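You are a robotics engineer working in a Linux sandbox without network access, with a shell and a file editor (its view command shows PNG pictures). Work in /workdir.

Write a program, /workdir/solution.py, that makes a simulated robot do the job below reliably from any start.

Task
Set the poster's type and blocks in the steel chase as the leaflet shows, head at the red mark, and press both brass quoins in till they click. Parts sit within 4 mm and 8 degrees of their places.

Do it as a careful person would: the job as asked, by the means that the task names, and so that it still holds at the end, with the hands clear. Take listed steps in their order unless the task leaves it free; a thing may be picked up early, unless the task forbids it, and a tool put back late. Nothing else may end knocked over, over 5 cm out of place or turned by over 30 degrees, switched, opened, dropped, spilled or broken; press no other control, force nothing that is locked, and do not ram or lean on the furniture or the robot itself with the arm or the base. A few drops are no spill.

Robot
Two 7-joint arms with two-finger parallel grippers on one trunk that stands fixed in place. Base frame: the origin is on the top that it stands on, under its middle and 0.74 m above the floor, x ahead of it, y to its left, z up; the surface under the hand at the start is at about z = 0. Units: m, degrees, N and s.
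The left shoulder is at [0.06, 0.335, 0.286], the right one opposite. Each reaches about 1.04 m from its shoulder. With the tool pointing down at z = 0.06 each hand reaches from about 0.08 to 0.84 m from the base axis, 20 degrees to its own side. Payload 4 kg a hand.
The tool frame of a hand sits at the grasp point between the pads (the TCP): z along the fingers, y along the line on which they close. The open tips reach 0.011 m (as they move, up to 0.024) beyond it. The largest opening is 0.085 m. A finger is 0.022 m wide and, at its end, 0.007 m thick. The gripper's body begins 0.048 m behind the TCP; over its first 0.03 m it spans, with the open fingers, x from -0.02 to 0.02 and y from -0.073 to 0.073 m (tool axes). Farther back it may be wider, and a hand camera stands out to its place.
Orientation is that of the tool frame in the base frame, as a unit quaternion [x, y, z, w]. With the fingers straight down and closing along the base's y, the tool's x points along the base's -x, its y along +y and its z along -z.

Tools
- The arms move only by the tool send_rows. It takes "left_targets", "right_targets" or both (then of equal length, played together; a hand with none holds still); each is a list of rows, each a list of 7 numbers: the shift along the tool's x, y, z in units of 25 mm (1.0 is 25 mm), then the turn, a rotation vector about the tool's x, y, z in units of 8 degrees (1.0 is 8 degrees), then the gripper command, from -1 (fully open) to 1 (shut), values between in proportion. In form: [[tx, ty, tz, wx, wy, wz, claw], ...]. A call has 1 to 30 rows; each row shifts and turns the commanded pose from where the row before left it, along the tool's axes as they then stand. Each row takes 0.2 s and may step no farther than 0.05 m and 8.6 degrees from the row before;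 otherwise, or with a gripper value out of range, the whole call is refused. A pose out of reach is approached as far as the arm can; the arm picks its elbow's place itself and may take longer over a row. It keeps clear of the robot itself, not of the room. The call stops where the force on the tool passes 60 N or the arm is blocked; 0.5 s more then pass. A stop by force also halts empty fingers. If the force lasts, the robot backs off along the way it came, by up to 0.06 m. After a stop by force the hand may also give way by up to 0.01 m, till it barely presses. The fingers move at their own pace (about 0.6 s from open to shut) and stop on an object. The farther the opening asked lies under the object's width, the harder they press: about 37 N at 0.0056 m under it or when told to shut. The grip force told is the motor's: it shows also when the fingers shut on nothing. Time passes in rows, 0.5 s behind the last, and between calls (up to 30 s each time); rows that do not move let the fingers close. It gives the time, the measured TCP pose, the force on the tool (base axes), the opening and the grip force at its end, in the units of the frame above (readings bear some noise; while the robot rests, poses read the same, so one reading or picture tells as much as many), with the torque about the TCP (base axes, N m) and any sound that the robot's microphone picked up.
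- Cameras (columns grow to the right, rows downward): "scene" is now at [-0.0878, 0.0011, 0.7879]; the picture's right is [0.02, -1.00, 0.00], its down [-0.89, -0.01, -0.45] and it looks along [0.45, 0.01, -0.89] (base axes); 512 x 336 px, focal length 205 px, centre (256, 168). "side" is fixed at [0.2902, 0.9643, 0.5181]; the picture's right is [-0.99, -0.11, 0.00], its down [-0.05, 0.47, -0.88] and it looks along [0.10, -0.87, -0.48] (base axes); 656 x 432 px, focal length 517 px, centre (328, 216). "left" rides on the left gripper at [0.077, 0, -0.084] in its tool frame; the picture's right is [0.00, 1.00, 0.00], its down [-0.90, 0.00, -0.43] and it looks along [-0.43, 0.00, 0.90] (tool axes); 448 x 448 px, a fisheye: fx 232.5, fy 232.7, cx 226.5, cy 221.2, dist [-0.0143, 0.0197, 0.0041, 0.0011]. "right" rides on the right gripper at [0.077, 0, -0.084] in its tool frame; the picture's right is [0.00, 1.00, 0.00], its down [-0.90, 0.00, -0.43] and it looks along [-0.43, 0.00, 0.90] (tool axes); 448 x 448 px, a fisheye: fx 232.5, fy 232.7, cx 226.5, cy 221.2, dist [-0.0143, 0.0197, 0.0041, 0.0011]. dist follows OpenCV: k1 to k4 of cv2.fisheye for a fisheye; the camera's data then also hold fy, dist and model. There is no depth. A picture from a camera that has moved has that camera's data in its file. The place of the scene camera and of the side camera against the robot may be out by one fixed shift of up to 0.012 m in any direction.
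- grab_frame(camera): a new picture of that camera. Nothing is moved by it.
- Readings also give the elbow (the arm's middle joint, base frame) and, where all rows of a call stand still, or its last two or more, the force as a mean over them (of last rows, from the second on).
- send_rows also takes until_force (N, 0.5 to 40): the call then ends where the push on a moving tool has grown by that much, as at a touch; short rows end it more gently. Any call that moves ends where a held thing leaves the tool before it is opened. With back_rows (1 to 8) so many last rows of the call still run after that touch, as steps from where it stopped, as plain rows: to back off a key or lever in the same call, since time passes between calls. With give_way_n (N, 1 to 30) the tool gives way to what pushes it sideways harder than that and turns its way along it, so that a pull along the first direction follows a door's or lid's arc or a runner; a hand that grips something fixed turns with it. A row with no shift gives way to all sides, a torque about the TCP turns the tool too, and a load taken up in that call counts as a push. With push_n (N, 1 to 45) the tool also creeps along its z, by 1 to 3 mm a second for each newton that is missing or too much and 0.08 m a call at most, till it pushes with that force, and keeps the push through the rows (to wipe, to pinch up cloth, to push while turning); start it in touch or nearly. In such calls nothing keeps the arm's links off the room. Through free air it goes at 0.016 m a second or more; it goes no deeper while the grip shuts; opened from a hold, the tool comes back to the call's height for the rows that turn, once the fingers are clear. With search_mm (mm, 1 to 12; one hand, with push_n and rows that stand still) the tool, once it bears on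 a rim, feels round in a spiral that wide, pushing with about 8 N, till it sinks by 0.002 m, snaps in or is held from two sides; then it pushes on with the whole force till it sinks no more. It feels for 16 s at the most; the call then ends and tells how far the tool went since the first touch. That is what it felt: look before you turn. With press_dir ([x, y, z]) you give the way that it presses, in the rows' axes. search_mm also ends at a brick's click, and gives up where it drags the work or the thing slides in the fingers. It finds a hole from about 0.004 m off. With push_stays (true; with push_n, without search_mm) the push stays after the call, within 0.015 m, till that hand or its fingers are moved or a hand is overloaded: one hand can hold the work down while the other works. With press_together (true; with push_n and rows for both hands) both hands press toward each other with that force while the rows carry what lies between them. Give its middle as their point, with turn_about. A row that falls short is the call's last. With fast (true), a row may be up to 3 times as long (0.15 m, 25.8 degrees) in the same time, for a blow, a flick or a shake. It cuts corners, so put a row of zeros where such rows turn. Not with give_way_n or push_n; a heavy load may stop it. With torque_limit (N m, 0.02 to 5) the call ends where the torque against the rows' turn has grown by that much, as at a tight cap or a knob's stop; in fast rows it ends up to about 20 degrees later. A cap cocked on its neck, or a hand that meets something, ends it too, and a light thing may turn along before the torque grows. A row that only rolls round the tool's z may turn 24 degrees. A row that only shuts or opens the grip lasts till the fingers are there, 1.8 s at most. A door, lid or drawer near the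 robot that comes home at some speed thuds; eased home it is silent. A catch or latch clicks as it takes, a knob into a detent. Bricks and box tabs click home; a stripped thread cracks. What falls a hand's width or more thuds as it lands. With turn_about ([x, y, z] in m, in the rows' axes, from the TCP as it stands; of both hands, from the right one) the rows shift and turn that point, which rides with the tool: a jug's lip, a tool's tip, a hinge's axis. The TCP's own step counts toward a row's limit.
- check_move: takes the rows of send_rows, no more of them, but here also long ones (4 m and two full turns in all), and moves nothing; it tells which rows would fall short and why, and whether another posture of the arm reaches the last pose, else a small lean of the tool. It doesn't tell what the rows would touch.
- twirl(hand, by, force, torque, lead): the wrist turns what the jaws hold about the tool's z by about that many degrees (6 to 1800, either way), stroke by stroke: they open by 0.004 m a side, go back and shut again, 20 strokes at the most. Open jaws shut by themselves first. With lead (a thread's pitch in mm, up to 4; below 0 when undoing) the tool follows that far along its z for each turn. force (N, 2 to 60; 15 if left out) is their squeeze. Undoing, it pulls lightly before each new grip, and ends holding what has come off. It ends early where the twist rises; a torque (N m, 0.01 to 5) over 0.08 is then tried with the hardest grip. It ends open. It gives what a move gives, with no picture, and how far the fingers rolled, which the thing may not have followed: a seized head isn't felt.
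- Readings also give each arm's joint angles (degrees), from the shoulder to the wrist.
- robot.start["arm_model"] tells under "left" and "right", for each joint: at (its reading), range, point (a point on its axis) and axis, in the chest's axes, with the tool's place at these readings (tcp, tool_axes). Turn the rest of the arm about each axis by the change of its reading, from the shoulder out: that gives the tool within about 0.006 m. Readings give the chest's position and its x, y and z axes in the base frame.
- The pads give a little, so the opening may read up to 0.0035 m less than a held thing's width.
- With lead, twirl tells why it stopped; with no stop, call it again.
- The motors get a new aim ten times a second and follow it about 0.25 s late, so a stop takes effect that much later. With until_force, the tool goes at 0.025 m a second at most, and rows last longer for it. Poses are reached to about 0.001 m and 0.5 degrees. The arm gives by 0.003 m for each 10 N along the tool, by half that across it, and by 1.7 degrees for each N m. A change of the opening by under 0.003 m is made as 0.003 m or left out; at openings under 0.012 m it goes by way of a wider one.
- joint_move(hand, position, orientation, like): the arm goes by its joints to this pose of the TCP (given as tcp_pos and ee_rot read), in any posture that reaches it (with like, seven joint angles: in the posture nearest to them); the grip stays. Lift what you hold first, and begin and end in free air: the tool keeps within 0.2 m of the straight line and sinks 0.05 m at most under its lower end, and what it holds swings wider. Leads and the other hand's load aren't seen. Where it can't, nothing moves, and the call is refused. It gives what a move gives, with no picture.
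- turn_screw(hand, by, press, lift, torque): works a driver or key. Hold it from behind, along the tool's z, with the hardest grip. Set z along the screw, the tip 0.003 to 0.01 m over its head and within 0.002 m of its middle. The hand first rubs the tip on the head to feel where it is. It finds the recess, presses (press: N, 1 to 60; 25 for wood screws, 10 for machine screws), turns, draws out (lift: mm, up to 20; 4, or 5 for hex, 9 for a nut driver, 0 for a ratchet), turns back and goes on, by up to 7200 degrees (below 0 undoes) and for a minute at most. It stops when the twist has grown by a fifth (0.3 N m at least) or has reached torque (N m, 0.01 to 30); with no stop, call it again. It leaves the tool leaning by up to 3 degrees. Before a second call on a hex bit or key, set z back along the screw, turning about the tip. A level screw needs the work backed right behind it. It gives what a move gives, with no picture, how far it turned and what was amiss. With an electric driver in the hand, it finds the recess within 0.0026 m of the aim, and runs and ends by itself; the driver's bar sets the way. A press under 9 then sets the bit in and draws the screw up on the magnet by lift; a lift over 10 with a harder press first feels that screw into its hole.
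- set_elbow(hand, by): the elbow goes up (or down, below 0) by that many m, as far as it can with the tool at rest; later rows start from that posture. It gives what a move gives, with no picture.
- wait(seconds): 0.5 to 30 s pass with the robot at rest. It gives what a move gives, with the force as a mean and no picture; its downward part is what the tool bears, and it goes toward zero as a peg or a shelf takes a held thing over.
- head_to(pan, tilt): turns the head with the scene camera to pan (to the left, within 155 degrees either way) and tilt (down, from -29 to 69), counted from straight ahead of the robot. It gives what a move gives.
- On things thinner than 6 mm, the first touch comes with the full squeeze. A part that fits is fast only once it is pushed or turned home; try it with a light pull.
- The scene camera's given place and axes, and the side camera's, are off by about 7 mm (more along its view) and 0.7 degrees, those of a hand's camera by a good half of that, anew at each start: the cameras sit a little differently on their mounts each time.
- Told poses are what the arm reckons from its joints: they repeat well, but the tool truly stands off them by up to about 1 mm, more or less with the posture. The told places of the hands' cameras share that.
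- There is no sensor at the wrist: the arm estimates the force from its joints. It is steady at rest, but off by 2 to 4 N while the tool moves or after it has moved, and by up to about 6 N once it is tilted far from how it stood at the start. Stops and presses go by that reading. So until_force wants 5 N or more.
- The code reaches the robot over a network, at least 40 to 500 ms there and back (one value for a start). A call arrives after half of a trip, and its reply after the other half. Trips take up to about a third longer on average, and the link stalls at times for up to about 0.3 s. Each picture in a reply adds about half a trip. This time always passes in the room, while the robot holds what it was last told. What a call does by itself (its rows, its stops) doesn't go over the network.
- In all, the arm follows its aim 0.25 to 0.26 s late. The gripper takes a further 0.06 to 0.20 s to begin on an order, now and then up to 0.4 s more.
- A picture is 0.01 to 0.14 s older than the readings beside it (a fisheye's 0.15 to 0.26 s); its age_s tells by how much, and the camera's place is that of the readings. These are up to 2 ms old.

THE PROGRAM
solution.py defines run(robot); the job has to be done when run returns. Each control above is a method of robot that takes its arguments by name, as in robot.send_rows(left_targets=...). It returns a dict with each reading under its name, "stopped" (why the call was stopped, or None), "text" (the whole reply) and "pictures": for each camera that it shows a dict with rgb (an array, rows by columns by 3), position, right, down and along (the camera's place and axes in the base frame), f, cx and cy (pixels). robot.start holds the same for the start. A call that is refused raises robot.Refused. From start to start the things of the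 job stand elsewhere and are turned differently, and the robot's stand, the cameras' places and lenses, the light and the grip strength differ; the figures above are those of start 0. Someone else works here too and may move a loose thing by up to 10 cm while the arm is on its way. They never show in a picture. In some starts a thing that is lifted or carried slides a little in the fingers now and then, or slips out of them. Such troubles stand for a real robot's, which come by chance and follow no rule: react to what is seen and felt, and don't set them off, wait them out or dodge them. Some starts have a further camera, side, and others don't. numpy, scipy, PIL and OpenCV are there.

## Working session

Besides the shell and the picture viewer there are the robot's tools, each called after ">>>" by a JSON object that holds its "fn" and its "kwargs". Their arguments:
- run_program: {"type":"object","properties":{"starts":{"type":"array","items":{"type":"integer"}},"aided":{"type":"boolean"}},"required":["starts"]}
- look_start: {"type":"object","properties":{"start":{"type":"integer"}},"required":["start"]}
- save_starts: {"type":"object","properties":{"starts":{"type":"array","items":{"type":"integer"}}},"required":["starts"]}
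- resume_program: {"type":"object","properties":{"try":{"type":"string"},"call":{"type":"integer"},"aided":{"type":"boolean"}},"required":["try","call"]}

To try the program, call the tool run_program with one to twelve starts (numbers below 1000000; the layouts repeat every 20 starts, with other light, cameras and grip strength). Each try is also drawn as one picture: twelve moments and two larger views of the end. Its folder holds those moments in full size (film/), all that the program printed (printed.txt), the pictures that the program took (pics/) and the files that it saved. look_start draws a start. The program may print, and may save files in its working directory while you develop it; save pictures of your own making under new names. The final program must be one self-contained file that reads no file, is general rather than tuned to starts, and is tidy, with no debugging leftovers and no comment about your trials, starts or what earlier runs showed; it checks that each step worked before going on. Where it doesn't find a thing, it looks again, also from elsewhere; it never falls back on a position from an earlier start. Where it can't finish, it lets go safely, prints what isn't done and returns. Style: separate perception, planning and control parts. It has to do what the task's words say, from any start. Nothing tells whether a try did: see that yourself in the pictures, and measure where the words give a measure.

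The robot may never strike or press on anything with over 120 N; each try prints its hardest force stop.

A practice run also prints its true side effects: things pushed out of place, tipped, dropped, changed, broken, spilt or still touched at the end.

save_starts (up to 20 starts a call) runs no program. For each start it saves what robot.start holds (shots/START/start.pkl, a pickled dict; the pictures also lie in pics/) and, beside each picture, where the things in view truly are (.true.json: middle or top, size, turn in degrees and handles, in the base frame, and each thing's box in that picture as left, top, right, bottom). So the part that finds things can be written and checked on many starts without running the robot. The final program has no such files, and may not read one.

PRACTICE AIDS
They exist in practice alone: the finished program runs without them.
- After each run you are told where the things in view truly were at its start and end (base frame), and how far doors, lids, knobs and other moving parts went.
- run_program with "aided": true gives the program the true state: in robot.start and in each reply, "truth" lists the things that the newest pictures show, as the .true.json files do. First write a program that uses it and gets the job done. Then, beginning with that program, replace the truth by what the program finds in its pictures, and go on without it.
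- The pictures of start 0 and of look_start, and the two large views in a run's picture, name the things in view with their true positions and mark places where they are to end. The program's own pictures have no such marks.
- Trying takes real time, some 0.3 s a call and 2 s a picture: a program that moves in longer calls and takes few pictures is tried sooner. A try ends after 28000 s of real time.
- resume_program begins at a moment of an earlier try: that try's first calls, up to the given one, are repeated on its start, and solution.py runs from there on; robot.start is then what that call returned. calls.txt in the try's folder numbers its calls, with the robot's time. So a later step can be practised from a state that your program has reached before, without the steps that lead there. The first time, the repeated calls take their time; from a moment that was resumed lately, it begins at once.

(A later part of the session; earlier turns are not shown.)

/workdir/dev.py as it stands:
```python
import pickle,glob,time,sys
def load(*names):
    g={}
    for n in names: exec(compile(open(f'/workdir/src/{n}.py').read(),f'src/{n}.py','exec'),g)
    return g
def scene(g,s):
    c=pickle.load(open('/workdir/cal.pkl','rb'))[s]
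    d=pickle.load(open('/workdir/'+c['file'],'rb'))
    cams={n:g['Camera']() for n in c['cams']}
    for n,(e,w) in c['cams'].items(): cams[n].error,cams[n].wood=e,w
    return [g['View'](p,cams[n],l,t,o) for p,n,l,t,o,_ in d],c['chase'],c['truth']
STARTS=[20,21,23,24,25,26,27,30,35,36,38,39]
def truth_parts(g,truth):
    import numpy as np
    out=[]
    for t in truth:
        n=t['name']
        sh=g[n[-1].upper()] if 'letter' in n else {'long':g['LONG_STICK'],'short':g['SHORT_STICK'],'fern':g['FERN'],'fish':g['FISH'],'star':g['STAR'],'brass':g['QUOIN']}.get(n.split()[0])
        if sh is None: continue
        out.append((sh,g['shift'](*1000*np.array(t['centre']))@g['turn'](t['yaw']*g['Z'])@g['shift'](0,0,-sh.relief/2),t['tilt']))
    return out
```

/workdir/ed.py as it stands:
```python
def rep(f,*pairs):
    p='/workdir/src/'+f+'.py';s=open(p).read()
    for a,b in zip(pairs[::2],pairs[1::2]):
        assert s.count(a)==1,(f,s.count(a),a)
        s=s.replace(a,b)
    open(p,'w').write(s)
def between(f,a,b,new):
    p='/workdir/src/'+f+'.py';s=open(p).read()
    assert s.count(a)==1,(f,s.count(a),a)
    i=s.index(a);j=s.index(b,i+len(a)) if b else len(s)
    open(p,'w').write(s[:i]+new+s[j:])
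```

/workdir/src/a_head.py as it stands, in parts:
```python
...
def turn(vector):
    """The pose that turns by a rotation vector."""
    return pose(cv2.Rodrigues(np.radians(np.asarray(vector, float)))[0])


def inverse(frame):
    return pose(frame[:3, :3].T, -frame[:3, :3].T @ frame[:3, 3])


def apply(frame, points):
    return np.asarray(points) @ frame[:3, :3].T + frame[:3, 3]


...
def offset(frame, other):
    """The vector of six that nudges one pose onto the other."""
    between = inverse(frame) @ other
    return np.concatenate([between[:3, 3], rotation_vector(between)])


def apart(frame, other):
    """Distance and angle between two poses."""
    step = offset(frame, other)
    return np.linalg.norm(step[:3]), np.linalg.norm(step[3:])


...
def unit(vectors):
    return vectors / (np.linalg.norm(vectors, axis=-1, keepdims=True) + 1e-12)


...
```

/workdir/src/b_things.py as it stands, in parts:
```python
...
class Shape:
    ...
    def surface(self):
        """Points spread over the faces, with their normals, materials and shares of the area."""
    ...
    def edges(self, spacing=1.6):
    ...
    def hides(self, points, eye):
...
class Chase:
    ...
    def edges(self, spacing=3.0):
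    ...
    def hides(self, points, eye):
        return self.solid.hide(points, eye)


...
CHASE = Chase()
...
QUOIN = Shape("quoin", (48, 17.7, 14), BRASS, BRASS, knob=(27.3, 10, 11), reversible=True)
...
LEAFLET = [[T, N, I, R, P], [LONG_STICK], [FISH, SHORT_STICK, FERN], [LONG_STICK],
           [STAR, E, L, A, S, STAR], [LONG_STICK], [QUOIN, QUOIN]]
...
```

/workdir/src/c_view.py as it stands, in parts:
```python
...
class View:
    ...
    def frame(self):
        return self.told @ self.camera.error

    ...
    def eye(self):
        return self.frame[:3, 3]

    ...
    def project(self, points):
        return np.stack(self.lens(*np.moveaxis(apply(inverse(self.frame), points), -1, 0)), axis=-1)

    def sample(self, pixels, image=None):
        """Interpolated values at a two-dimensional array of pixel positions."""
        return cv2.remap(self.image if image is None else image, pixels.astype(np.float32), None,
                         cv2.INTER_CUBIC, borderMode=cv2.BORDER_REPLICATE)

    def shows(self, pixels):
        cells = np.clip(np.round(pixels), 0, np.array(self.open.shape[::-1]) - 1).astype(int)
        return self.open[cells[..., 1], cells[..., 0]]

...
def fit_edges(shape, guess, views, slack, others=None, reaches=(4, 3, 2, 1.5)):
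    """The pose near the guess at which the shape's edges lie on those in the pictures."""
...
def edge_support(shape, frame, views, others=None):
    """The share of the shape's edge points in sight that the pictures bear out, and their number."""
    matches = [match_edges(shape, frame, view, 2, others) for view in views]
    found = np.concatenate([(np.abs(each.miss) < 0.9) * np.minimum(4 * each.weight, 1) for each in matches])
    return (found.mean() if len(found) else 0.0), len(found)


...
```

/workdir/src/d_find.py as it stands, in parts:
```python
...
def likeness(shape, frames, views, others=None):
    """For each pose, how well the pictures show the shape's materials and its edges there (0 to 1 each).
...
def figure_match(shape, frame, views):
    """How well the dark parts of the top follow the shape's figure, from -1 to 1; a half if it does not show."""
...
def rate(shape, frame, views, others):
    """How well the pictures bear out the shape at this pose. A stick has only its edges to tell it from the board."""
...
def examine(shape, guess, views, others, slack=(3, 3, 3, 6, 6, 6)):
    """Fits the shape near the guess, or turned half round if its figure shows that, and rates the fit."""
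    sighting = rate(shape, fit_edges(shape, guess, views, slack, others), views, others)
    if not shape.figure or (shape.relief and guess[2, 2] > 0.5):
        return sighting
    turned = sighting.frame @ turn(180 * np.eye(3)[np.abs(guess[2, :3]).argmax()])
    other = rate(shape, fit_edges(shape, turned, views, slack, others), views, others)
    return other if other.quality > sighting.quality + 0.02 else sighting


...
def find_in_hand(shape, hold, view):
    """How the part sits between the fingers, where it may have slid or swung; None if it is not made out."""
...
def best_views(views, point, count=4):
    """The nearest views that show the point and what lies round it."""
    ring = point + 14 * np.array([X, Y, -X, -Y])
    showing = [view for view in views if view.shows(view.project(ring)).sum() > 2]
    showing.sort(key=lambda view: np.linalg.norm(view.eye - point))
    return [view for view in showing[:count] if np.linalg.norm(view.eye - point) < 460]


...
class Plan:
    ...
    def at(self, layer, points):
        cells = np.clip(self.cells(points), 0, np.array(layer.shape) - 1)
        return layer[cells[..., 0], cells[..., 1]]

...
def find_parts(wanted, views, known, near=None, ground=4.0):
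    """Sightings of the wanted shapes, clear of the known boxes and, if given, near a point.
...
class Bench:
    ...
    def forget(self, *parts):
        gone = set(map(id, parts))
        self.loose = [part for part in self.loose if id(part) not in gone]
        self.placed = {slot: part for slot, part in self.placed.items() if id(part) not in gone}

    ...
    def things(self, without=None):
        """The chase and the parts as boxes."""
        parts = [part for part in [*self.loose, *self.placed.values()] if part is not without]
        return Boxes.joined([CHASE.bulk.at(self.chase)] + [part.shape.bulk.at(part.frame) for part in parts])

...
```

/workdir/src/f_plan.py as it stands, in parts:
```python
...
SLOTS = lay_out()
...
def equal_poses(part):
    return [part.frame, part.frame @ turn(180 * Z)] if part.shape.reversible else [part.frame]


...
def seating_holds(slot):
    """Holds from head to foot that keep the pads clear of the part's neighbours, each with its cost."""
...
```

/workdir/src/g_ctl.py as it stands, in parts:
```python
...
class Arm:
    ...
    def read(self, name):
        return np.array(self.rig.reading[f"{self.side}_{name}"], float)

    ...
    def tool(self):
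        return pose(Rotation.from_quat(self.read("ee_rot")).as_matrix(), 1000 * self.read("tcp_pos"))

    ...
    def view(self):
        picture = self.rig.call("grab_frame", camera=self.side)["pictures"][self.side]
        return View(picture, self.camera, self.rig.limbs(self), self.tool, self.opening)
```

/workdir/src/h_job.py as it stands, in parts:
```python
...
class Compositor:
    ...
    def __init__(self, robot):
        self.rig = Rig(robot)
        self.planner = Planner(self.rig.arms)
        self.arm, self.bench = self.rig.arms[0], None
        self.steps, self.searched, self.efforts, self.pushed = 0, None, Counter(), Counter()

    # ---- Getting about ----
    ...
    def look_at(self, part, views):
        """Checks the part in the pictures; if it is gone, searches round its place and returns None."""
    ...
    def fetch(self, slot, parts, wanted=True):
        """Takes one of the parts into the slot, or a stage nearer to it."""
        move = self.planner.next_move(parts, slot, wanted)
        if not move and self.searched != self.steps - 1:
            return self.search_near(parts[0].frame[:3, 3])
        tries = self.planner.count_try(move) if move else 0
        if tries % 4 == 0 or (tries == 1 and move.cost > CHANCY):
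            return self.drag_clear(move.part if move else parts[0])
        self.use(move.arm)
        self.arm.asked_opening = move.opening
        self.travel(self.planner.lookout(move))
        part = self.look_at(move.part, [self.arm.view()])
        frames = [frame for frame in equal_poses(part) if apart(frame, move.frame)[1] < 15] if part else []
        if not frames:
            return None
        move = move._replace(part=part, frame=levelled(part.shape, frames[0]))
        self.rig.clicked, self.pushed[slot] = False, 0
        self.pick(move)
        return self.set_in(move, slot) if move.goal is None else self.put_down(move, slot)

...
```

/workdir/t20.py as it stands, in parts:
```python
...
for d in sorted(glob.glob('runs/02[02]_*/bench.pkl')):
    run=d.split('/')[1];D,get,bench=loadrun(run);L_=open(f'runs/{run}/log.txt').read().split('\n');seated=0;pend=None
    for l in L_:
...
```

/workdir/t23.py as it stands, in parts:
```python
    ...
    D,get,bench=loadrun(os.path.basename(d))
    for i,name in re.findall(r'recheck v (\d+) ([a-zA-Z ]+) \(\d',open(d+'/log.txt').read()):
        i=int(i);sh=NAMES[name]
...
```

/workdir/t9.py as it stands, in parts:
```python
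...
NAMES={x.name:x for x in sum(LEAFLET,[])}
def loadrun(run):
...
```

View /workdir/v/a.png

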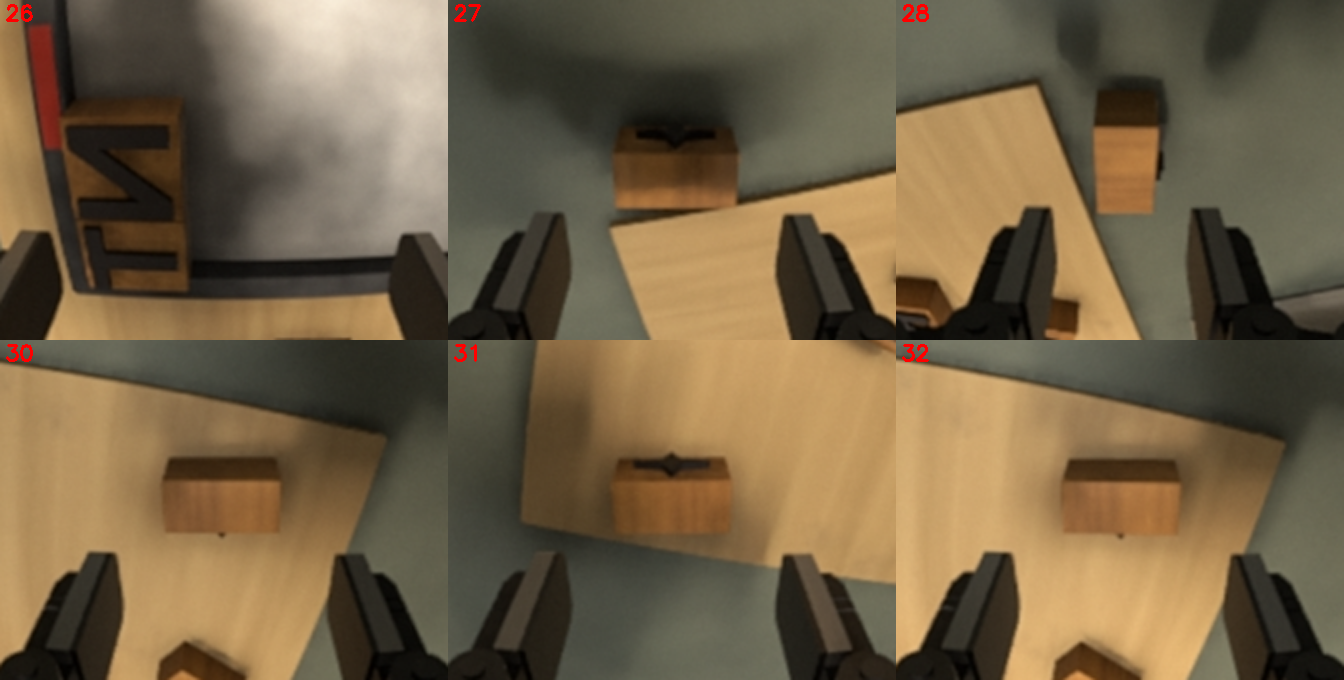

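```bash
cd /workdir && cat > e2.py <<'E'
from ed import *
rep('h_job', '''        part = self.look_at(move.part, [self.arm.view()])
        frames = [frame for frame in equal_poses(part) if apart(frame, move.frame)[1] < 15] if part else []
        if not frames:
            return None
''', '''        views = [self.arm.view()] + self.glimpses.get(self.steps - 1, [])
        part = self.look_at(move.part, views)
        frames = [frame for frame in equal_poses(part) if apart(frame, move.frame)[1] < 15] if part else []
        if not frames:
            self.glimpses = {self.steps: views} if part else {}
            return None
''',
'''        self.steps, self.searched, self.efforts, self.pushed = 0, None, Counter(), Counter()
''', '''        self.steps, self.searched, self.glimpses = 0, None, {}
        self.efforts, self.pushed = Counter(), Counter()
''')
E
python3 e2.py; cat > t24.py <<'E'
from t9 import *
import os
for run in sys.argv[1:]:
  for d in sorted(glob.glob(f'runs/{run}*')):
    if not os.path.exists(d+'/bench.pkl'): continue
    D,get,bench=loadrun(os.path.basename(d))
    n=next(i for i,x in enumerate(D) if x['state']);s=D[n]['state']
    F=find_parts(sum(LEAFLET,[]),[get(i) for i in range(n) if D[i]['tool'] is not None],CHASE.solid.at(s['chase']))
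    bad=[]
    for q,name,f in s['loose']:
        c=[min((apart(f,e) for e in equal_poses(x)),key=sum) for x in F if x.shape.name==name]
        e=min(c,key=sum) if c else (999,0)
        if e[0]>5 or e[1]>15: bad.append((name,round(float(q),2),np.round(e).tolist(),round(float(f[2,2]),1)))
    print(d[5:],len(F),len(s['loose']),[(x.shape.name[-4:],round(float(x.quality),2)) for x in F if x.frame[2,2]<.5 and x.shape.figure],bad,flush=True)
E
(timeout 570 python3 t24.py 020 022 > o1.txt 2>&1 & timeout 570 python3 t24.py 023 024 > o2.txt 2>&1; wait); cat o1.txt o2.txt | cut -c1-200
```

```text
020_start52 19 19 [] []
020_start53 19 19 [] []
020_start55 19 18 [('ment', 0.79)] [('letter I', 0.81, [320.0, 90.0], -0.0)]
020_start58 19 19 [] []
020_start59 19 19 [] []
020_start60 19 19 [] []
020_start62 19 19 [] []
020_start68 19 19 [] []
022_start81 19 19 [] []
022_start82 19 19 [] []
022_start83 19 19 [] []
022_start84 19 19 [] []
022_start85 19 19 [('ment', 0.79)] []
022_start86 19 19 [] []
022_start87 19 19 [] []
023_start80 19 19 [] []
023_start83 19 19 [] []
023_start88 19 19 [] []
023_start89 19 19 [] []
023_start90 19 19 [] []
023_start91 19 19 [] []
023_start92 19 19 [] [('long stick', 0.9, [6.0, 2.0], 1.0)]
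024_start91 19 19 [] []
024_start93 19 19 [] []
024_start94 19 19 [] []
024_start95 19 19 [('ment', 0.83)] [('star ornament', 0.8, [1.0, 177.0], 0.0)]
024_start96 19 19 [('er I', 0.7)] []
024_start98 19 19 [] []
024_start99 19 19 [] [('long stick', 0.92, [6.0, 3.0], 1.0)]
```

```bash
cd /workdir && grep -E "star|find v" runs/024_start95/log.txt | cut -c1-170; grep -E "letter I|find v" runs/024_start96/log.txt | cut -c1-170; cat > t25.py <<'E'
from t9 import *
np.set_printoptions(precision=2,suppress=True,linewidth=150)
ims=[]
for run,name in (('024_start95','star ornament'),('024_start96','letter I'),('022_start85','star ornament')):
    D,get,bench=loadrun(run);sh=NAMES[name]
    n=next(i for i,x in enumerate(D) if x['state']);b=bench(n);p=[x for x in b.loose if x.shape is sh and x.frame[2,2]<.5][0];b.forget(p)
    V=best_views([get(i) for i in range(n) if D[i]['tool'] is not None],p.frame[:3,3])
    for f in (p.frame,p.frame@turn(180*np.eye(3)[np.abs(p.frame[2,:3]).argmax()])):
        f=fit_edges(sh,f,V,(3,3,3,6,6,6),b.things())
        print(run,np.array([unit(v.eye-f[:3,3])@f[:3,2] for v in V]),np.array([figure_match(sh,f,V),edge_support(sh,f,V,b.things())[0],rate(sh,f,V,b.things()).quality]))
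    row=[]
    for v in (V*4)[:4]:
        c=v.project(p.frame[:3,3]);row.append(cv2.resize(cv2.getRectSubPix(v.image.astype(np.uint8),(60,60),tuple(map(float,c))),None,fx=5,fy=5,interpolation=cv2.INTER_CUBIC))
    ims.append(np.hstack(row))
cv2.imwrite('v/a.png',np.vstack(ims)[...,::-1])
E
python3 t25.py
```

```text
78 find v 18 19 of 19 [('long stick', 0.77, [508.0, -169.0, 14.0], 1.0), ('star ornament', 0.8, [543.0, 439.0, 10.0], 0.0), ('letter I', 0.8, [225.0, 407.0, 15.0], 1.0)]
105 find v 22 2 of 2 [('star ornament', 0.83, [543.0, 439.0, 10.0], 0.0), ('letter T', 0.92, [477.0, 554.0, 10.0], 1.0)]
436 find v 59 3 of 4 [('fern block', 0.72, [232.0, -135.0, 14.0], 1.0), ('short stick', 0.98, [315.0, -114.0, 13.0], 1.0), ('long stick', 0.99, [365.0, -179.0, 12.0], 1.0
597   recheck v 78 star ornament (0.87, [-0.6, 0.4, -0.3, 0.0, -0.1, 0.4])
597 PICK # 394 star ornament left cost 8.2 at [473.0, 336.0, 16.0] lean 0.0 roll -50.0 goal False
626   inspect v 81 star ornament (0.9, [0.7, 0.2, -0.2, 0.2, 0.3, -0.1])
626 SEATED # 414 star ornament [0.6, 0.2, -0.2, 0.2, 0.3, -0.1] steps 3 cpu 54 MB 428
797   recheck v 98 star ornament (0.81, [0.0, -0.2, -0.1, 0.9, 0.0, -0.0])
797 PICK # 523 star ornament left cost 66.7 at [542.0, 439.0, 11.0] lean 0.0 roll -52.0 goal [493.0, 292.0, 17.0]
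816   recheck v 100 star ornament (0.79, [0.2, 1.1, -0.4, 179.9, -0.0, -1.0])
823   recheck v 101 star ornament (0.83, [0.2, 0.2, -0.1, -180.0, -0.0, 1.2])
830   recheck v 102 star ornament (0.8, [0.2, 0.5, -0.2, 179.7, -0.2, -1.0])
830 DRAG # 541 star ornament
853 find v 105 1 of 1 [('star ornament', 0.8, [482.0, 273.0, 17.0], 0.0)]
859   recheck v 106 star ornament (0.78, [0.0, -0.1, 0.0, -179.4, -0.1, 0.1])
865   recheck v 107 star ornament (0.83, [0.3, 0.3, -0.3, 179.1, 0.1, -0.3])
869   recheck v 108 star ornament (0.83, [0.0, 0.1, -0.7, 0.6, 0.5, -0.0])
869 PICK # 567 star ornament left cost 37.9 at [482.0, 273.0, 16.0] lean 55.0 roll -147.0 goal [493.0, 292.0, 17.0]
890   recheck v 110 star ornament (0.88, [-1.8, 0.8, -0.2, 0.0, 0.3, 0.6])
890 PICK # 579 star ornament left cost 6.8 at [494.0, 293.0, 16.0] lean 0.0 roll 42.0 goal False
920   inspect v 113 star ornament (0.87, [1.1, 0.2, -0.1, 0.0, -0.2, -0.3])
920 SEATED # 600 star ornament [1.2, 0.1, -0.1, 0.0, -0.2, -0.3] steps 11 cpu 68 MB 431
999 find v 123 1 of 1 [('quoin', 0.89, [490.0, 229.0, 13.0], 1.0)]
104 find v 18 19 of 19 [('letter I', 0.7, [205.0, 308.0, 9.0], 0.0), ('letter R', 0.74, [171.0, 224.0, 10.0], 1.0), ('letter P', 0.77, [369.0, 206.0, 15.0], 1.0)]
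204   recheck v 27 letter I (0.73, [0.1, 0.2, -0.5, -0.6, -0.3, 0.1])
204 PICK # 114 letter I left cost 72.8 at [205.0, 308.0, 9.0] lean 30.0 roll -18.0 goal [462.0, 242.0, 16.0]
227   recheck v 29 letter I (0.72, [0.1, 0.4, -1.9, -0.5, 0.3, -0.0])
227 PICK # 126 letter I left cost 38.8 at [464.0, 244.0, 15.0] lean 35.0 roll 68.0 goal [492.0, 242.0, 17.0]
251   recheck v 31 letter I (0.92, [-1.5, -0.2, -0.2, 0.1, -0.0, 0.1])
251 PICK # 141 letter I left cost 6.5 at [492.0, 243.0, 16.0] lean 0.0 roll 79.0 goal False
281   inspect v 34 letter I (0.84, [0.1, -0.1, -0.2, 0.1, 0.5, -0.4])
281 SEATED # 161 letter I [0.3, -0.1, -0.2, 0.1, 0.5, -0.4] steps 5 cpu 36 MB 353
024_start95 [-0.34 -0.25 -0.12] [0.5  0.95 0.79]
024_start95 [0.3  0.21 0.08] [0.71 0.8  0.82]
024_start96 [-0.1  -0.19 -0.03 -0.63] [0.5  0.88 0.7 ]
024_start96 [0.15 0.24 0.07 0.67] [0.58 0.83 0.68]
022_start85 [-0.31 -0.28 -0.22] [0.5  0.96 0.79]
022_start85 [0.3  0.27 0.21] [0.5  0.79 0.72]
```

View /workdir/v/a.png

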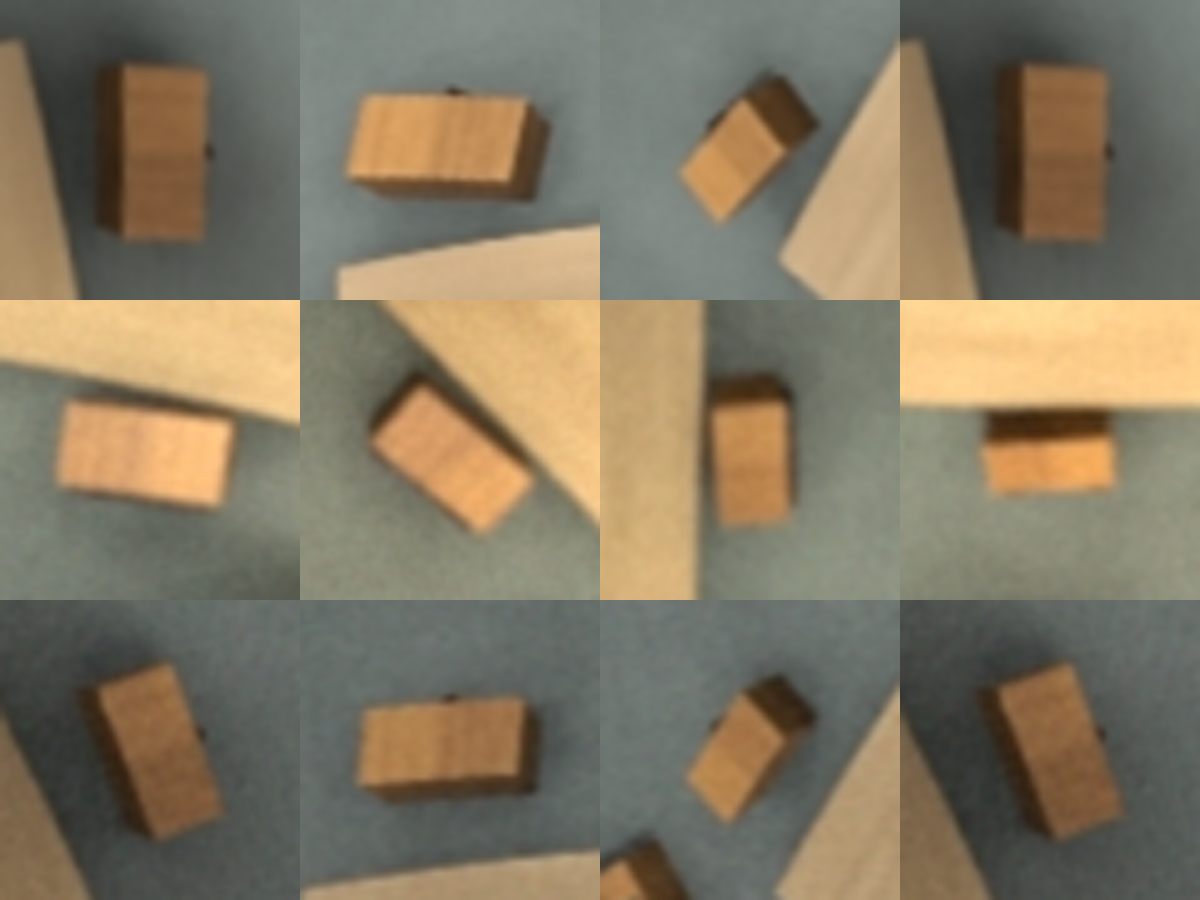

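```bash
cd /workdir && cat > t26.py <<'E'
from t9 import *
import os,re
np.set_printoptions(precision=2,suppress=True,linewidth=170)
def fm(shape, frame, views, mode, hide):
    points, normals, _, _ = shape.surface()
    points = points[(normals[:, 2] > 0) & (np.abs(points[:, :2]) < 0.85 * shape.half[:2]).all(1)]
    shade, inked = [], []
    for view in views:
        pixels = view.project(apply(frame, points))
        shown = view.shows(pixels) & ~(hide & shape.hides(points + 0.1 * Z, apply(inverse(frame), view.eye)))
        if shown.any() and unit(view.eye - frame[:3, 3]) @ frame[:3, 2] > 0.3:
            c = np.log(view.sample(pixels[None])[0, shown]+5)
            red = c[:,0] if mode==0 else c[:,0]-c[:,2] if mode==1 else c[:,0]-c[:,1]
            shade += list(red.mean() - red); inked += list(shape.inked(points[shown]))
    return np.corrcoef(shade + [0, 0.1], inked + [1, 0])[0, 1] if shade else np.nan
def show(tag,sh,f0,V,b,slack):
    fs=[fit_edges(sh,f,V,slack,b.things()) for f in (f0,f0@turn(180*np.eye(3)[np.abs(f0[2,:3]).argmax()]))]
    fs.sort(key=lambda f:-max(unit(v.eye-f[:3,3])@f[:3,2] for v in V));f=fs[0]
    c=max(unit(v.eye-f[:3,3])@f[:3,2] for v in V)
    if c>.3: print(tag,sh.name[-4:],round(c,2),np.array([fm(sh,f,V,m,h) for h in (False,True) for m in (0,1,2)]),np.array([edge_support(sh,f,V,b.things())[0] for f in fs]),flush=True)
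for run in ('020_start55','022_start85','024_start95','024_start96','024_start99'):
    D,get,bench=loadrun(run)
    n=next(i for i,x in enumerate(D) if x['state']);b=bench(n)
    for p in [x for x in b.loose if x.shape.figure and x.frame[2,2]<.5]:
        b.forget(p);show(run+' survey',p.shape,p.frame,best_views([get(i) for i in range(n) if D[i]['tool'] is not None],p.frame[:3,3]),b,(3,3,3,6,6,6))
    for i,name in re.findall(r'recheck v (\d+) ([a-zA-Z ]+) \(\d',open(f'runs/{run}/log.txt').read()):
        i=int(i);sh=NAMES[name];v=get(i)
        f0=min([f for q,n,f in D[i]['state']['loose'] if n==name],key=lambda f:np.linalg.norm(f[:3,3]-v.tool[:3,3]))
        if not sh.figure or abs(f0[2,2])>0.5: continue
        b=bench(i);p=[x for x in b.loose if x.frame is f0][0];b.forget(p)
        upward=np.abs(f0[2,:3])>0.7;slack=np.concatenate([np.where(upward,0.3,3),np.where(upward,6,0.5)])
        show(f'{run} {i}',sh,f0,[v],b,slack)
E
python3 t26.py
```

```text
020_start55 27 er I 0.47 [0.18 0.16 0.04 0.63 0.56 0.31] [0.69 0.92]
020_start55 30 er I 0.44 [0.24 0.4  0.37 0.63 0.38 0.36] [0.67 0.79]
020_start55 31 er I 0.44 [0.13 0.17 0.19 0.58 0.61 0.61] [0.68 0.91]
020_start55 32 er I 0.44 [0.13 0.42 0.38 0.48 0.43 0.41] [0.66 0.85]
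020_start55 108 ment 0.42 [0.27 0.47 0.51 0.55 0.76 0.78] [0.95 0.94]
020_start55 109 ment 0.44 [-0.1   0.4   0.37 -0.03  0.53  0.47] [0.78 0.92]
020_start55 110 ment 0.43 [0.26 0.48 0.53 0.55 0.77 0.83] [0.96 0.95]
020_start55 114 ment 0.43 [0.27 0.45 0.48 0.53 0.74 0.77] [0.94 0.91]
020_start55 115 ment 0.44 [-0.16  0.39  0.37 -0.09  0.51  0.48] [0.81 0.95]
020_start55 116 ment 0.43 [0.33 0.46 0.49 0.63 0.77 0.81] [0.97 0.91]
022_start85 85 ment 0.43 [0.45 0.61 0.59 0.73 0.87 0.82] [0.91 0.91]
022_start85 87 ment 0.4 [0.23 0.43 0.45 0.53 0.74 0.72] [0.97 0.94]
022_start85 90 ment 0.41 [-0.2   0.39  0.37 -0.13  0.52  0.53] [0.75 0.92]
022_start85 94 ment 0.33 [0.27 0.27 0.3  0.57 0.65 0.67] [0.92 0.86]
024_start95 survey ment 0.3 [0.34 0.63 0.62 0.55 0.81 0.76] [0.8  0.95]
024_start95 100 ment 0.42 [0.26 0.46 0.5  0.58 0.8  0.83] [0.96 0.91]
024_start95 101 ment 0.43 [-0.11  0.43  0.4  -0.01  0.64  0.58] [0.81 0.97]
024_start95 102 ment 0.42 [0.3  0.46 0.52 0.59 0.8  0.82] [0.95 0.93]
024_start95 106 ment 0.33 [0.27 0.3  0.33 0.63 0.71 0.77] [0.97 0.94]
024_start95 107 ment 0.43 [-0.08  0.44  0.4   0.04  0.58  0.53] [0.77 0.97]
024_start95 108 ment 0.47 [0.44 0.38 0.43 0.7  0.65 0.68] [0.95 0.98]
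024_start96 survey er I 0.67 [ 0.44 -0.08 -0.07  0.42  0.27  0.33] [0.83 0.88]
024_start96 27 er I 0.82 [ 0.4  -0.13 -0.17  0.53 -0.15 -0.15] [0.68 0.82]
024_start96 29 er I 0.43 [0.29 0.39 0.47 0.77 0.79 0.83] [0.87 0.85]
024_start99 90 ment 0.43 [0.24 0.54 0.48 0.55 0.84 0.86] [0.98 0.98]
024_start99 91 ment 0.42 [-0.08  0.37  0.37 -0.    0.58  0.57] [0.82 0.92]
024_start99 92 ment 0.44 [0.24 0.51 0.42 0.54 0.8  0.66] [0.98 0.97]
024_start99 98 ment 0.43 [0.32 0.52 0.54 0.6  0.83 0.81] [0.96 0.96]
024_start99 99 ment 0.43 [0.16 0.28 0.25 0.3  0.42 0.37] [0.72 0.85]
024_start99 100 ment 0.43 [0.34 0.48 0.49 0.61 0.78 0.8 ] [0.96 0.96]
024_start99 104 ment 0.42 [0.26 0.54 0.53 0.56 0.85 0.84] [0.98 0.98]
024_start99 105 ment 0.43 [-0.01  0.4   0.43  0.08  0.52  0.56] [0.77 0.95]
024_start99 106 ment 0.42 [0.17 0.44 0.49 0.44 0.75 0.81] [0.98 0.97]
024_start99 110 ment 0.32 [-0.41  0.66  0.6  -0.39  0.8   0.73] [0.69 0.93]
024_start99 111 ment 0.43 [0.27 0.5  0.53 0.54 0.8  0.77] [0.97 0.95]
024_start99 112 ment 0.43 [0.04 0.37 0.31 0.12 0.57 0.51] [0.77 0.9 ]
024_start99 116 ment 0.46 [0.48 0.34 0.37 0.76 0.69 0.72] [0.91 0.94]
```

```bash
cd /workdir && cat > e2.py <<'E'
from ed import *
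rep('d_find', '''    return other if other.quality > sighting.quality + 0.02 else sighting
''', '''    gain = other.quality - sighting.quality
    if shape.relief:
        gain += np.subtract(*(edge_support(shape, each.frame, views, others)[0] for each in (other, sighting)))
    return other if gain > 0.02 else sighting
''')
E
python3 e2.py; (timeout 570 python3 t24.py 020_start55 022_start85 024_start9[56] > o1.txt 2>&1 & timeout 570 python3 t23.py 020_start55 022_start85 024_start9[569] > o2.txt 2>&1; wait); cat o1.txt o2.txt | cut -c1-200
```

```text
020_start55 19 18 [('ment', 0.79)] [('letter I', 0.81, [320.0, 90.0], -0.0)]
022_start85 19 19 [('ment', 0.79)] []
024_start95 19 19 [('ment', 0.8)] []
024_start96 19 19 [('er I', 0.7)] []
020_start55 27 er I FLIP [-0.47  0.5   0.92  0.78] [0.46 0.76 0.71 0.77]
020_start55 30 er I FLIP [-0.45  0.5   0.79  0.75] [0.44 0.77 0.68 0.76]
020_start55 31 er I FLIP [-0.45  0.5   0.92  0.79] [0.44 0.73 0.68 0.75]
020_start55 32 er I FLIP [-0.45  0.5   0.87  0.79] [0.44 0.64 0.68 0.71]
020_start55 108 ment      [0.42 0.71 0.96 0.9 ] [-0.42  0.5   0.94  0.8 ]
020_start55 109 ment FLIP [-0.43  0.5   0.92  0.81] [0.43 0.15 0.78 0.58]
020_start55 110 ment      [0.42 0.7  0.95 0.9 ] [-0.42  0.5   0.95  0.81]
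020_start55 114 ment      [0.42 0.69 0.94 0.88] [-0.42  0.5   0.92  0.8 ]
020_start55 115 ment FLIP [-0.43  0.5   0.95  0.83] [0.43 0.09 0.8  0.56]
020_start55 116 ment      [0.43 0.79 0.98 0.95] [-0.43  0.5   0.93  0.81]
022_start85 85 ment      [0.43 0.86 0.89 0.91] [-0.43  0.5   0.91  0.78]
022_start85 87 ment      [0.4  0.68 0.97 0.89] [-0.4   0.5   0.94  0.8 ]
022_start85 90 ment FLIP [-0.4   0.5   0.92  0.81] [0.4  0.01 0.75 0.51]
022_start85 94 ment      [0.33 0.74 0.92 0.9 ] [-0.33  0.5   0.86  0.75]
024_start95 100 ment      [0.42 0.73 0.97 0.92] [-0.42  0.5   0.91  0.79]
024_start95 101 ment FLIP [-0.42  0.5   0.97  0.83] [0.42 0.17 0.8  0.59]
024_start95 102 ment      [0.42 0.74 0.94 0.91] [-0.42  0.5   0.94  0.8 ]
024_start95 106 ment      [0.33 0.78 0.96 0.93] [-0.33  0.5   0.93  0.78]
024_start95 107 ment FLIP [-0.43  0.5   0.97  0.83] [0.42 0.21 0.77 0.6 ]
024_start95 108 ment      [0.46 0.87 0.95 0.93] [-0.46  0.5   0.98  0.79]
024_start96 27 er I      [-0.82  0.5   0.82  0.73] [0.82 0.69 0.68 0.63]
024_start96 29 er I      [0.43 0.92 0.87 0.88] [-0.43  0.5   0.86  0.73]
024_start99 90 ment      [0.43 0.68 0.98 0.9 ] [-0.43  0.5   0.98  0.82]
024_start99 91 ment FLIP [-0.41  0.5   0.96  0.83] [0.41 0.13 0.82 0.59]
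024_start99 92 ment      [0.43 0.68 0.98 0.89] [-0.43  0.5   0.97  0.81]
024_start99 98 ment      [0.42 0.76 0.97 0.93] [-0.42  0.5   0.96  0.81]
024_start99 99 ment FLIP [-0.42  0.5   0.87  0.79] [0.42 0.46 0.72 0.69]
024_start99 100 ment      [0.43 0.76 0.96 0.92] [-0.43  0.5   0.96  0.82]
024_start99 104 ment      [0.42 0.72 0.97 0.9 ] [-0.42  0.5   0.98  0.82]
024_start99 105 ment FLIP [-0.43  0.5   0.95  0.82] [0.43 0.24 0.77 0.62]
024_start99 106 ment      [0.42 0.6  0.98 0.85] [-0.42  0.5   0.97  0.81]
024_start99 110 ment FLIP [-0.31  0.5   0.93  0.81] [ 0.31 -0.26  0.71  0.39]
024_start99 111 ment      [0.42 0.69 0.96 0.89] [-0.42  0.5   0.95  0.8 ]
024_start99 112 ment FLIP [-0.42  0.5   0.93  0.82] [0.42 0.29 0.8  0.65]
024_start99 116 ment      [0.46 0.92 0.91 0.9 ] [-0.46  0.5   0.93  0.77]
```

```bash
cd /workdir && for r in 022_start81 022_start82 024_start98 024_start96; do echo == $r; awk '/PICK.*quoin.*goal False/{p=1} p{print} /SEATED.*quoin/{p=0}' runs/$r/log.txt | cut -c1-150; done
```

```text
== 022_start81
838 PICK # 568 quoin right cost 5.7 at [483.0, -171.0, 13.0] lean 0.0 roll 13.0 goal False
841   creep [-0.9, -0.1, 0.9] F [-0.0, 1.0, 1.0]
842   width -0.1 err [-0.8, -0.2, 0.7, 0.1, -0.1, 0.0]
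846   inhand v 100 (0.91, [5.7, -0.1, -2.1, -0.0, -23.9, 0.0])
846   chase [371.0, 28.6, 10.1] -90.07 0.91 
850   creep [0.2, -0.3, 0.0] F [0.0, 1.0, -0.0]
852   creep [0.3, 0.0, -1.7] F [1.0, 1.0, 5.0]
856   press 32 [282.9, 60.6, 53.4] F [1.0, 1.0, 1.0] False
857   creep [-0.1, -0.1, -0.4] F [0.0, 2.0, -1.0]
858   creep [0.0, -0.6, 0.5] F [1.0, 1.0, -1.0]
862   press 45 [282.4, 61.2, 54.0] F [1.0, 1.0, 0.0] False
863   creep [0.0, -0.1, 0.2] F [0.0, 2.0, -1.0]
865   creep [-0.1, 0.2, -0.2] F [1.0, 2.0, 1.0]
868   press 45 [282.5, 58.5, 53.9] F [1.0, 2.0, 0.0] False
870   creep [0.4, 0.0, -0.2] F [1.0, 2.0, -1.0]
871   creep [-0.1, -0.7, -0.2] F [0.0, 2.0, -0.0]
875   press 45 [282.8, 62.7, 53.4] F [1.0, 2.0, 0.0] False
876   creep [0.1, -0.4, -0.1] F [0.0, 2.0, -1.0]
878   creep [0.0, 0.2, 0.4] F [-0.0, 2.0, 0.0]
881   press 45 [282.9, 57.3, 53.3] F [0.0, 1.0, -0.0] False
883   creep [-1.0, -0.5, 0.2] F [-0.0, 2.0, -0.0]
884   creep [-0.0, -0.4, -0.4] F [1.0, 1.0, 1.0]
888   press 45 [283.0, 64.2, 53.6] F [1.0, 1.0, 1.0] False
889   creep [-0.2, -0.5, 0.1] F [1.0, 0.0, -2.0]
889 CAUGHT # 600 quoin [0.0, 0.6]
891   inhand v 101 (0.93, [-3.3, 0.1, 3.7, 0.0, 16.8, -0.0])
891   chase [371.3, 29.3, 10.1] -90.16 0.98 
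895   creep [0.3, -0.0, 0.4] F [1.0, 1.0, -0.0]
896   creep [-0.4, 0.1, 0.2] F [0.0, 0.0, -2.0]
898   # 607 send_rows  HEARD snap
900   press 32 [282.7, 67.7, 50.6] F [-0.0, -2.0, -0.0] True
902 SEATED # 610 quoin [0.6, -0.8, -0.1, 0.0, -0.0, -0.3] steps 2 cpu 59 MB 514
954 PICK # 646 quoin right cost 5.0 at [485.0, -142.0, 13.0] lean 0.0 roll 18.0 goal False
958   creep [-0.2, 0.3, 0.6] F [-0.0, 2.0, 1.0]
960   width -0.1 err [-0.1, 0.2, 0.5, -0.2, -0.1, 0.1]
964   inhand v 108 (0.84, [-0.5, -1.2, 0.7, 0.0, 2.8, 0.2])
964   chase [371.3, 29.3, 10.1] -90.25 0.9 
968   creep [-0.1, 0.5, 0.4] F [0.0, 2.0, 1.0]
970   creep [0.1, -0.5, -1.0] F [-2.0, 2.0, 3.0]
972   # 656 send_rows  HEARD snap
974   press 32 [282.6, -11.5, 51.3] F [-1.0, 0.0, 0.0] True
977 SEATED # 659 quoin [0.4, -1.7, -0.1, 0.0, -0.0, -0.2] steps 3 cpu 100 MB 514
== 022_start82
1121 PICK # 658 quoin right cost 5.8 at [458.0, -195.0, 13.0] lean 0.0 roll 7.0 goal False
1126   creep [-0.9, 0.2, -0.2] F [-0.0, -0.0, -1.0]
1127   width 0.1 err [-0.6, 0.2, -0.5, 0.0, -0.1, 0.2]
1132   inhand v 115 (0.85, [2.1, -0.1, -5.5, 0.0, 0.9, -0.0])
1132   chase [370.7, -19.4, 10.3] -90.06 0.85 
1137   creep [0.2, 0.5, 0.0] F [1.0, 0.0, 0.0]
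1139   creep [-0.3, -0.0, -0.8] F [-1.0, -1.0, -0.0]
1144   press 32 [282.6, 25.3, 52.7] F [1.0, -0.0, 0.0] False
1145   creep [-0.2, -0.3, 0.1] F [1.0, -0.0, -2.0]
1147   creep [0.6, -0.3, -0.1] F [0.0, -1.0, -0.0]
1152   press 45 [282.4, 26.2, 49.5] F [0.0, 0.0, 1.0] False
1153   # 674 send_rows stopped in row 3 (right hand): the force on the tool changed by as much as was asked; the commanded pose now lies on the 
1153   creep [-0.5, -0.8, 3.8] F [-2.0, -1.0, 8.0]
1156   creep [-0.3, 0.7, 0.2] F [-0.0, 0.0, -1.0]
1158   # 676 send_rows  HEARD snap
1160   press 45 [281.7, 23.2, 49.5] F [-3.0, -2.0, 3.0] True
1164 SEATED # 679 quoin [2.1, -1.0, 0.0, -0.0, 0.0, 0.2] steps 3 cpu 106 MB 513
1230 PICK # 713 quoin right cost 5.6 at [487.0, -221.0, 13.0] lean 0.0 roll 28.0 goal False
1235   creep [-0.6, -0.4, 0.3] F [1.0, 1.0, -0.0]
1236   width 0.1 err [-0.5, -0.3, -0.0, 0.0, -0.1, -0.2]
1241   inhand v 121 (0.89, [0.1, 0.3, -0.6, -0.0, 1.7, -0.0])
1241   chase [370.7, -19.0, 10.3] -90.22 0.92 
1246   creep [0.1, -0.6, -0.4] F [1.0, -2.0, 1.0]
1248   creep [-0.2, -0.4, -0.2] F [-1.0, -1.0, -0.0]
1250   # 723 send_rows  HEARD snap
1253   press 32 [281.3, -60.3, 51.6] F [0.0, -4.0, 1.0] True
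1256 SEATED # 726 quoin [0.7, -0.8, 0.0, -0.0, 0.0, -0.5] steps 3 cpu 109 MB 513
== 024_start98
816 PICK # 503 quoin right cost 6.3 at [487.0, -323.0, 13.0] lean 0.0 roll -5.0 goal False
820   creep [-0.4, 0.0, 0.0] F [-2.0, 1.0, 1.0]
821   width 0.0 err [-0.3, 0.1, -0.3, -0.1, -0.1, 0.3]
826   inhand v 92 (0.89, [2.4, 0.4, -3.8, 0.0, 3.5, -0.1])
826   chase [370.5, -119.7, 10.9] -89.97 0.93 
830   creep [-0.1, 0.2, -0.4] F [0.0, 2.0, 0.0]
832   creep [-0.5, 0.5, 0.5] F [1.0, 0.0, 0.0]
836   press 32 [281.4, -73.0, 51.7] F [1.0, 0.0, 0.0] False
837   creep [-0.1, -0.0, 0.3] F [0.0, 0.0, -1.0]
838   creep [0.3, -0.1, -0.5] F [1.0, 1.0, 0.0]
842   press 45 [281.4, -73.2, 51.4] F [-0.0, 0.0, 2.0] False
844   creep [0.7, 0.2, 0.3] F [-0.0, 1.0, 1.0]
846   creep [-0.0, 0.1, -0.3] F [-1.0, 2.0, 1.0]
847   # 520 send_rows  HEARD snap
849   press 45 [281.4, -75.8, 50.1] F [-1.0, -1.0, 1.0] True
852 SEATED # 523 quoin [2.6, -0.6, 0.1, -0.0, 0.0, -0.2] steps 2 cpu 49 MB 414
898 PICK # 552 quoin right cost 5.6 at [485.0, -296.0, 13.0] lean 0.0 roll 0.0 goal False
902   creep [-0.4, 0.2, 0.7] F [-0.0, 2.0, 1.0]
904   width 0.0 err [-0.3, 0.3, 0.5, 0.1, -0.2, 0.1]
908   inhand v 98 (0.91, [0.0, 0.2, -0.2, 0.0, 3.2, -0.0])
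908   chase [370.8, -119.3, 10.9] -90.15 0.91 
912   creep [0.2, -0.1, -0.1] F [-0.0, 2.0, -2.0]
914   creep [-0.6, -0.2, 0.1] F [-2.0, 1.0, -3.0]
916   # 561 send_rows  HEARD snap
918   press 32 [281.3, -160.5, 50.4] F [-2.0, -2.0, 2.0] True
920 SEATED # 564 quoin [1.5, -1.0, 0.0, -0.0, 0.0, 0.0] steps 3 cpu 52 MB 414
== 024_start96
875 PICK # 530 quoin right cost 6.8 at [486.0, -280.0, 13.0] lean 0.0 roll 12.0 goal False
879   creep [-0.0, 0.2, 1.0] F [-1.0, 1.0, -0.0]
881   width -0.1 err [-0.0, 0.2, 1.0, 0.1, 0.2, -0.1]
885   inhand v 96 (0.82, [0.3, -0.1, 0.4, -0.0, 0.8, 0.0])
885   chase [370.0, -20.7, 9.8] -90.02 0.91 
890   creep [-0.2, 0.4, 0.5] F [-0.0, 2.0, -1.0]
891   creep [-0.3, -0.1, -0.2] F [-2.0, 1.0, 0.0]
893   # 539 send_rows  HEARD snap
895   press 32 [281.1, 21.6, 51.0] F [-4.0, -1.0, 3.0] True
898 SEATED # 542 quoin [0.7, -1.1, -0.0, 0.0, 0.0, 0.1] steps 2 cpu 53 MB 416
950 PICK # 571 quoin right cost 5.6 at [488.0, -222.0, 13.0] lean 0.0 roll 13.0 goal False
954   creep [-0.1, -0.1, 0.2] F [-0.0, 2.0, 0.0]
956   width -0.1 err [0.0, -0.1, 0.1, 0.0, 0.0, 0.3]
960   inhand v 102 (0.82, [-0.8, -0.3, 1.4, 0.0, 2.7, 0.0])
960   chase [370.0, -20.8, 9.8] -90.08 0.86 
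964   creep [0.3, -0.4, 0.2] F [-2.0, 4.0, -0.0]
966   creep [0.0, -0.5, -1.5] F [-2.0, 3.0, 5.0]
968   # 580 send_rows  HEARD snap
970   press 32 [281.3, -61.8, 51.3] F [-3.0, 3.0, 1.0] True
972 SEATED # 583 quoin [-0.3, -1.0, -0.1, 0.0, 0.0, 0.1] steps 3 cpu 56 MB 416
```

```bash
cd /workdir && sed -n '/^def edge_offsets/,/^def spot_chase/p' src/c_view.py | head -150; grep -n "^def \|^class " src/c_view.py; grep -n "QUOIN =" src/b_things.py
```

```text
10:def tip_reach(opening):
16:def hand_body(opening):
37:class Camera:
45:class View:
114:def edges_in_sight(shape, frame, view, others):
128:def match_edges(shape, frame, view, reach, others=None):
152:def leverage(matches, frame):
158:def robust_step(rows, matches, drift, slack, scale):
169:def fit_edges(shape, guess, views, slack, others=None, reaches=(4, 3, 2, 1.5)):
179:def edge_support(shape, frame, views, others=None):
189:def table_grid(cell, height):
195:def chase_looks(image):
201:def spot_chase(view):
223:def wood_colour(views, chase):
235:def calibrate(camera, views, chase):
271:def snap_chase(guess, view, others=None):
202:QUOIN = Shape("quoin", (48, 17.7, 14), BRASS, BRASS, knob=(27.3, 10, 11), reversible=True)
```

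```bash
cd /workdir && cat > t27.py <<'E'
from t9 import *
np.set_printoptions(precision=2,suppress=True,linewidth=150)
ims=[]
holds=[h for c,h,w in seating_holds(SLOTS[-1])]
for run,i in (('022_start82',115),('024_start95',131),('024_start98',92),('024_start96',96)):
    D,get,bench=loadrun(run);v=get(i);hold=holds[0]
    got=find_in_hand(QUOIN,hold,v)
    flat = np.abs(hold[:3, 1]) > 0.7
    slack = np.concatenate([np.where(flat, 0.5, 1.5), np.where(flat, 3, 0.3)])
    f0=v.tool@inverse(hold);f1=fit_edges(QUOIN,f0,[v],slack);f2=v.tool@inverse(got)
    for f in (f0,f1,f2): print(run,offset(f0,f),edge_support(QUOIN,f,[v]),likeness(QUOIN,f[None],[v]).T)
    c=v.project(f0[:3,3]).round();col=[]
    for f in (None,f0,f2):
        im=cv2.resize(cv2.getRectSubPix(v.image.astype(np.uint8),(61,91),tuple(map(float,c))),None,fx=5,fy=5,interpolation=cv2.INTER_CUBIC)
        if f is not None:
            e=QUOIN.edges();pts=e.points[~QUOIN.hides(e.points,apply(inverse(f),v.eye))]
            for p in (v.project(apply(f,pts))-c+(30.5,45.5))*5: cv2.circle(im,tuple(map(int,p)),1,(255,0,0),-1)
        col.append(im)
    ims.append(np.hstack(col))
cv2.imwrite('v/a.png',np.vstack([np.hstack(ims[:2]),np.hstack(ims[2:])])[...,::-1])
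E
python3 t27.py
```

```text
022_start82 [0. 0. 0. 0. 0. 0.] (np.float32(0.4691358), 81) [[0.8  0.65]]
022_start82 [-0.44 -0.52 -0.66  0.01  0.84  0.07] (np.float32(0.73170733), 82) [[0.83 0.72]]
022_start82 [ 2.1  -0.07 -5.47  0.02  0.86 -0.01] (np.float32(0.84705883), 85) [[0.77 0.76]]
024_start95 [0. 0. 0. 0. 0. 0.] (np.float32(0.4814815), 81) [[0.8  0.68]]
024_start95 [ 0.9  -0.2  -2.01 -0.01  1.99  0.02] (np.float32(0.8271605), 81) [[0.81 0.76]]
024_start95 [ 2.02 -0.33 -4.07 -0.01  1.42  0.06] (np.float32(0.88839734), 81) [[0.8  0.73]]
024_start98 [0. 0. 0. 0. 0. 0.] (np.float32(0.57831323), 83) [[0.69 0.67]]
024_start98 [ 0.05  0.07  0.29  0.05  4.38 -0.02] (np.float32(0.7083333), 72) [[0.74 0.79]]
024_start98 [ 2.36  0.45 -3.83  0.    3.46 -0.08] (np.float32(0.8933333), 75) [[0.76 0.78]]
024_start96 [0. 0. 0. 0. 0. 0.] (np.float32(0.55429125), 81) [[0.77 0.7 ]]
024_start96 [ 0.66 -0.14 -0.01 -0.    0.45  0.03] (np.float32(0.8101266), 79) [[0.82 0.82]]
024_start96 [ 0.35 -0.11  0.38 -0.01  0.76  0.03] (np.float32(0.8227848), 79) [[0.82 0.8 ]]
```

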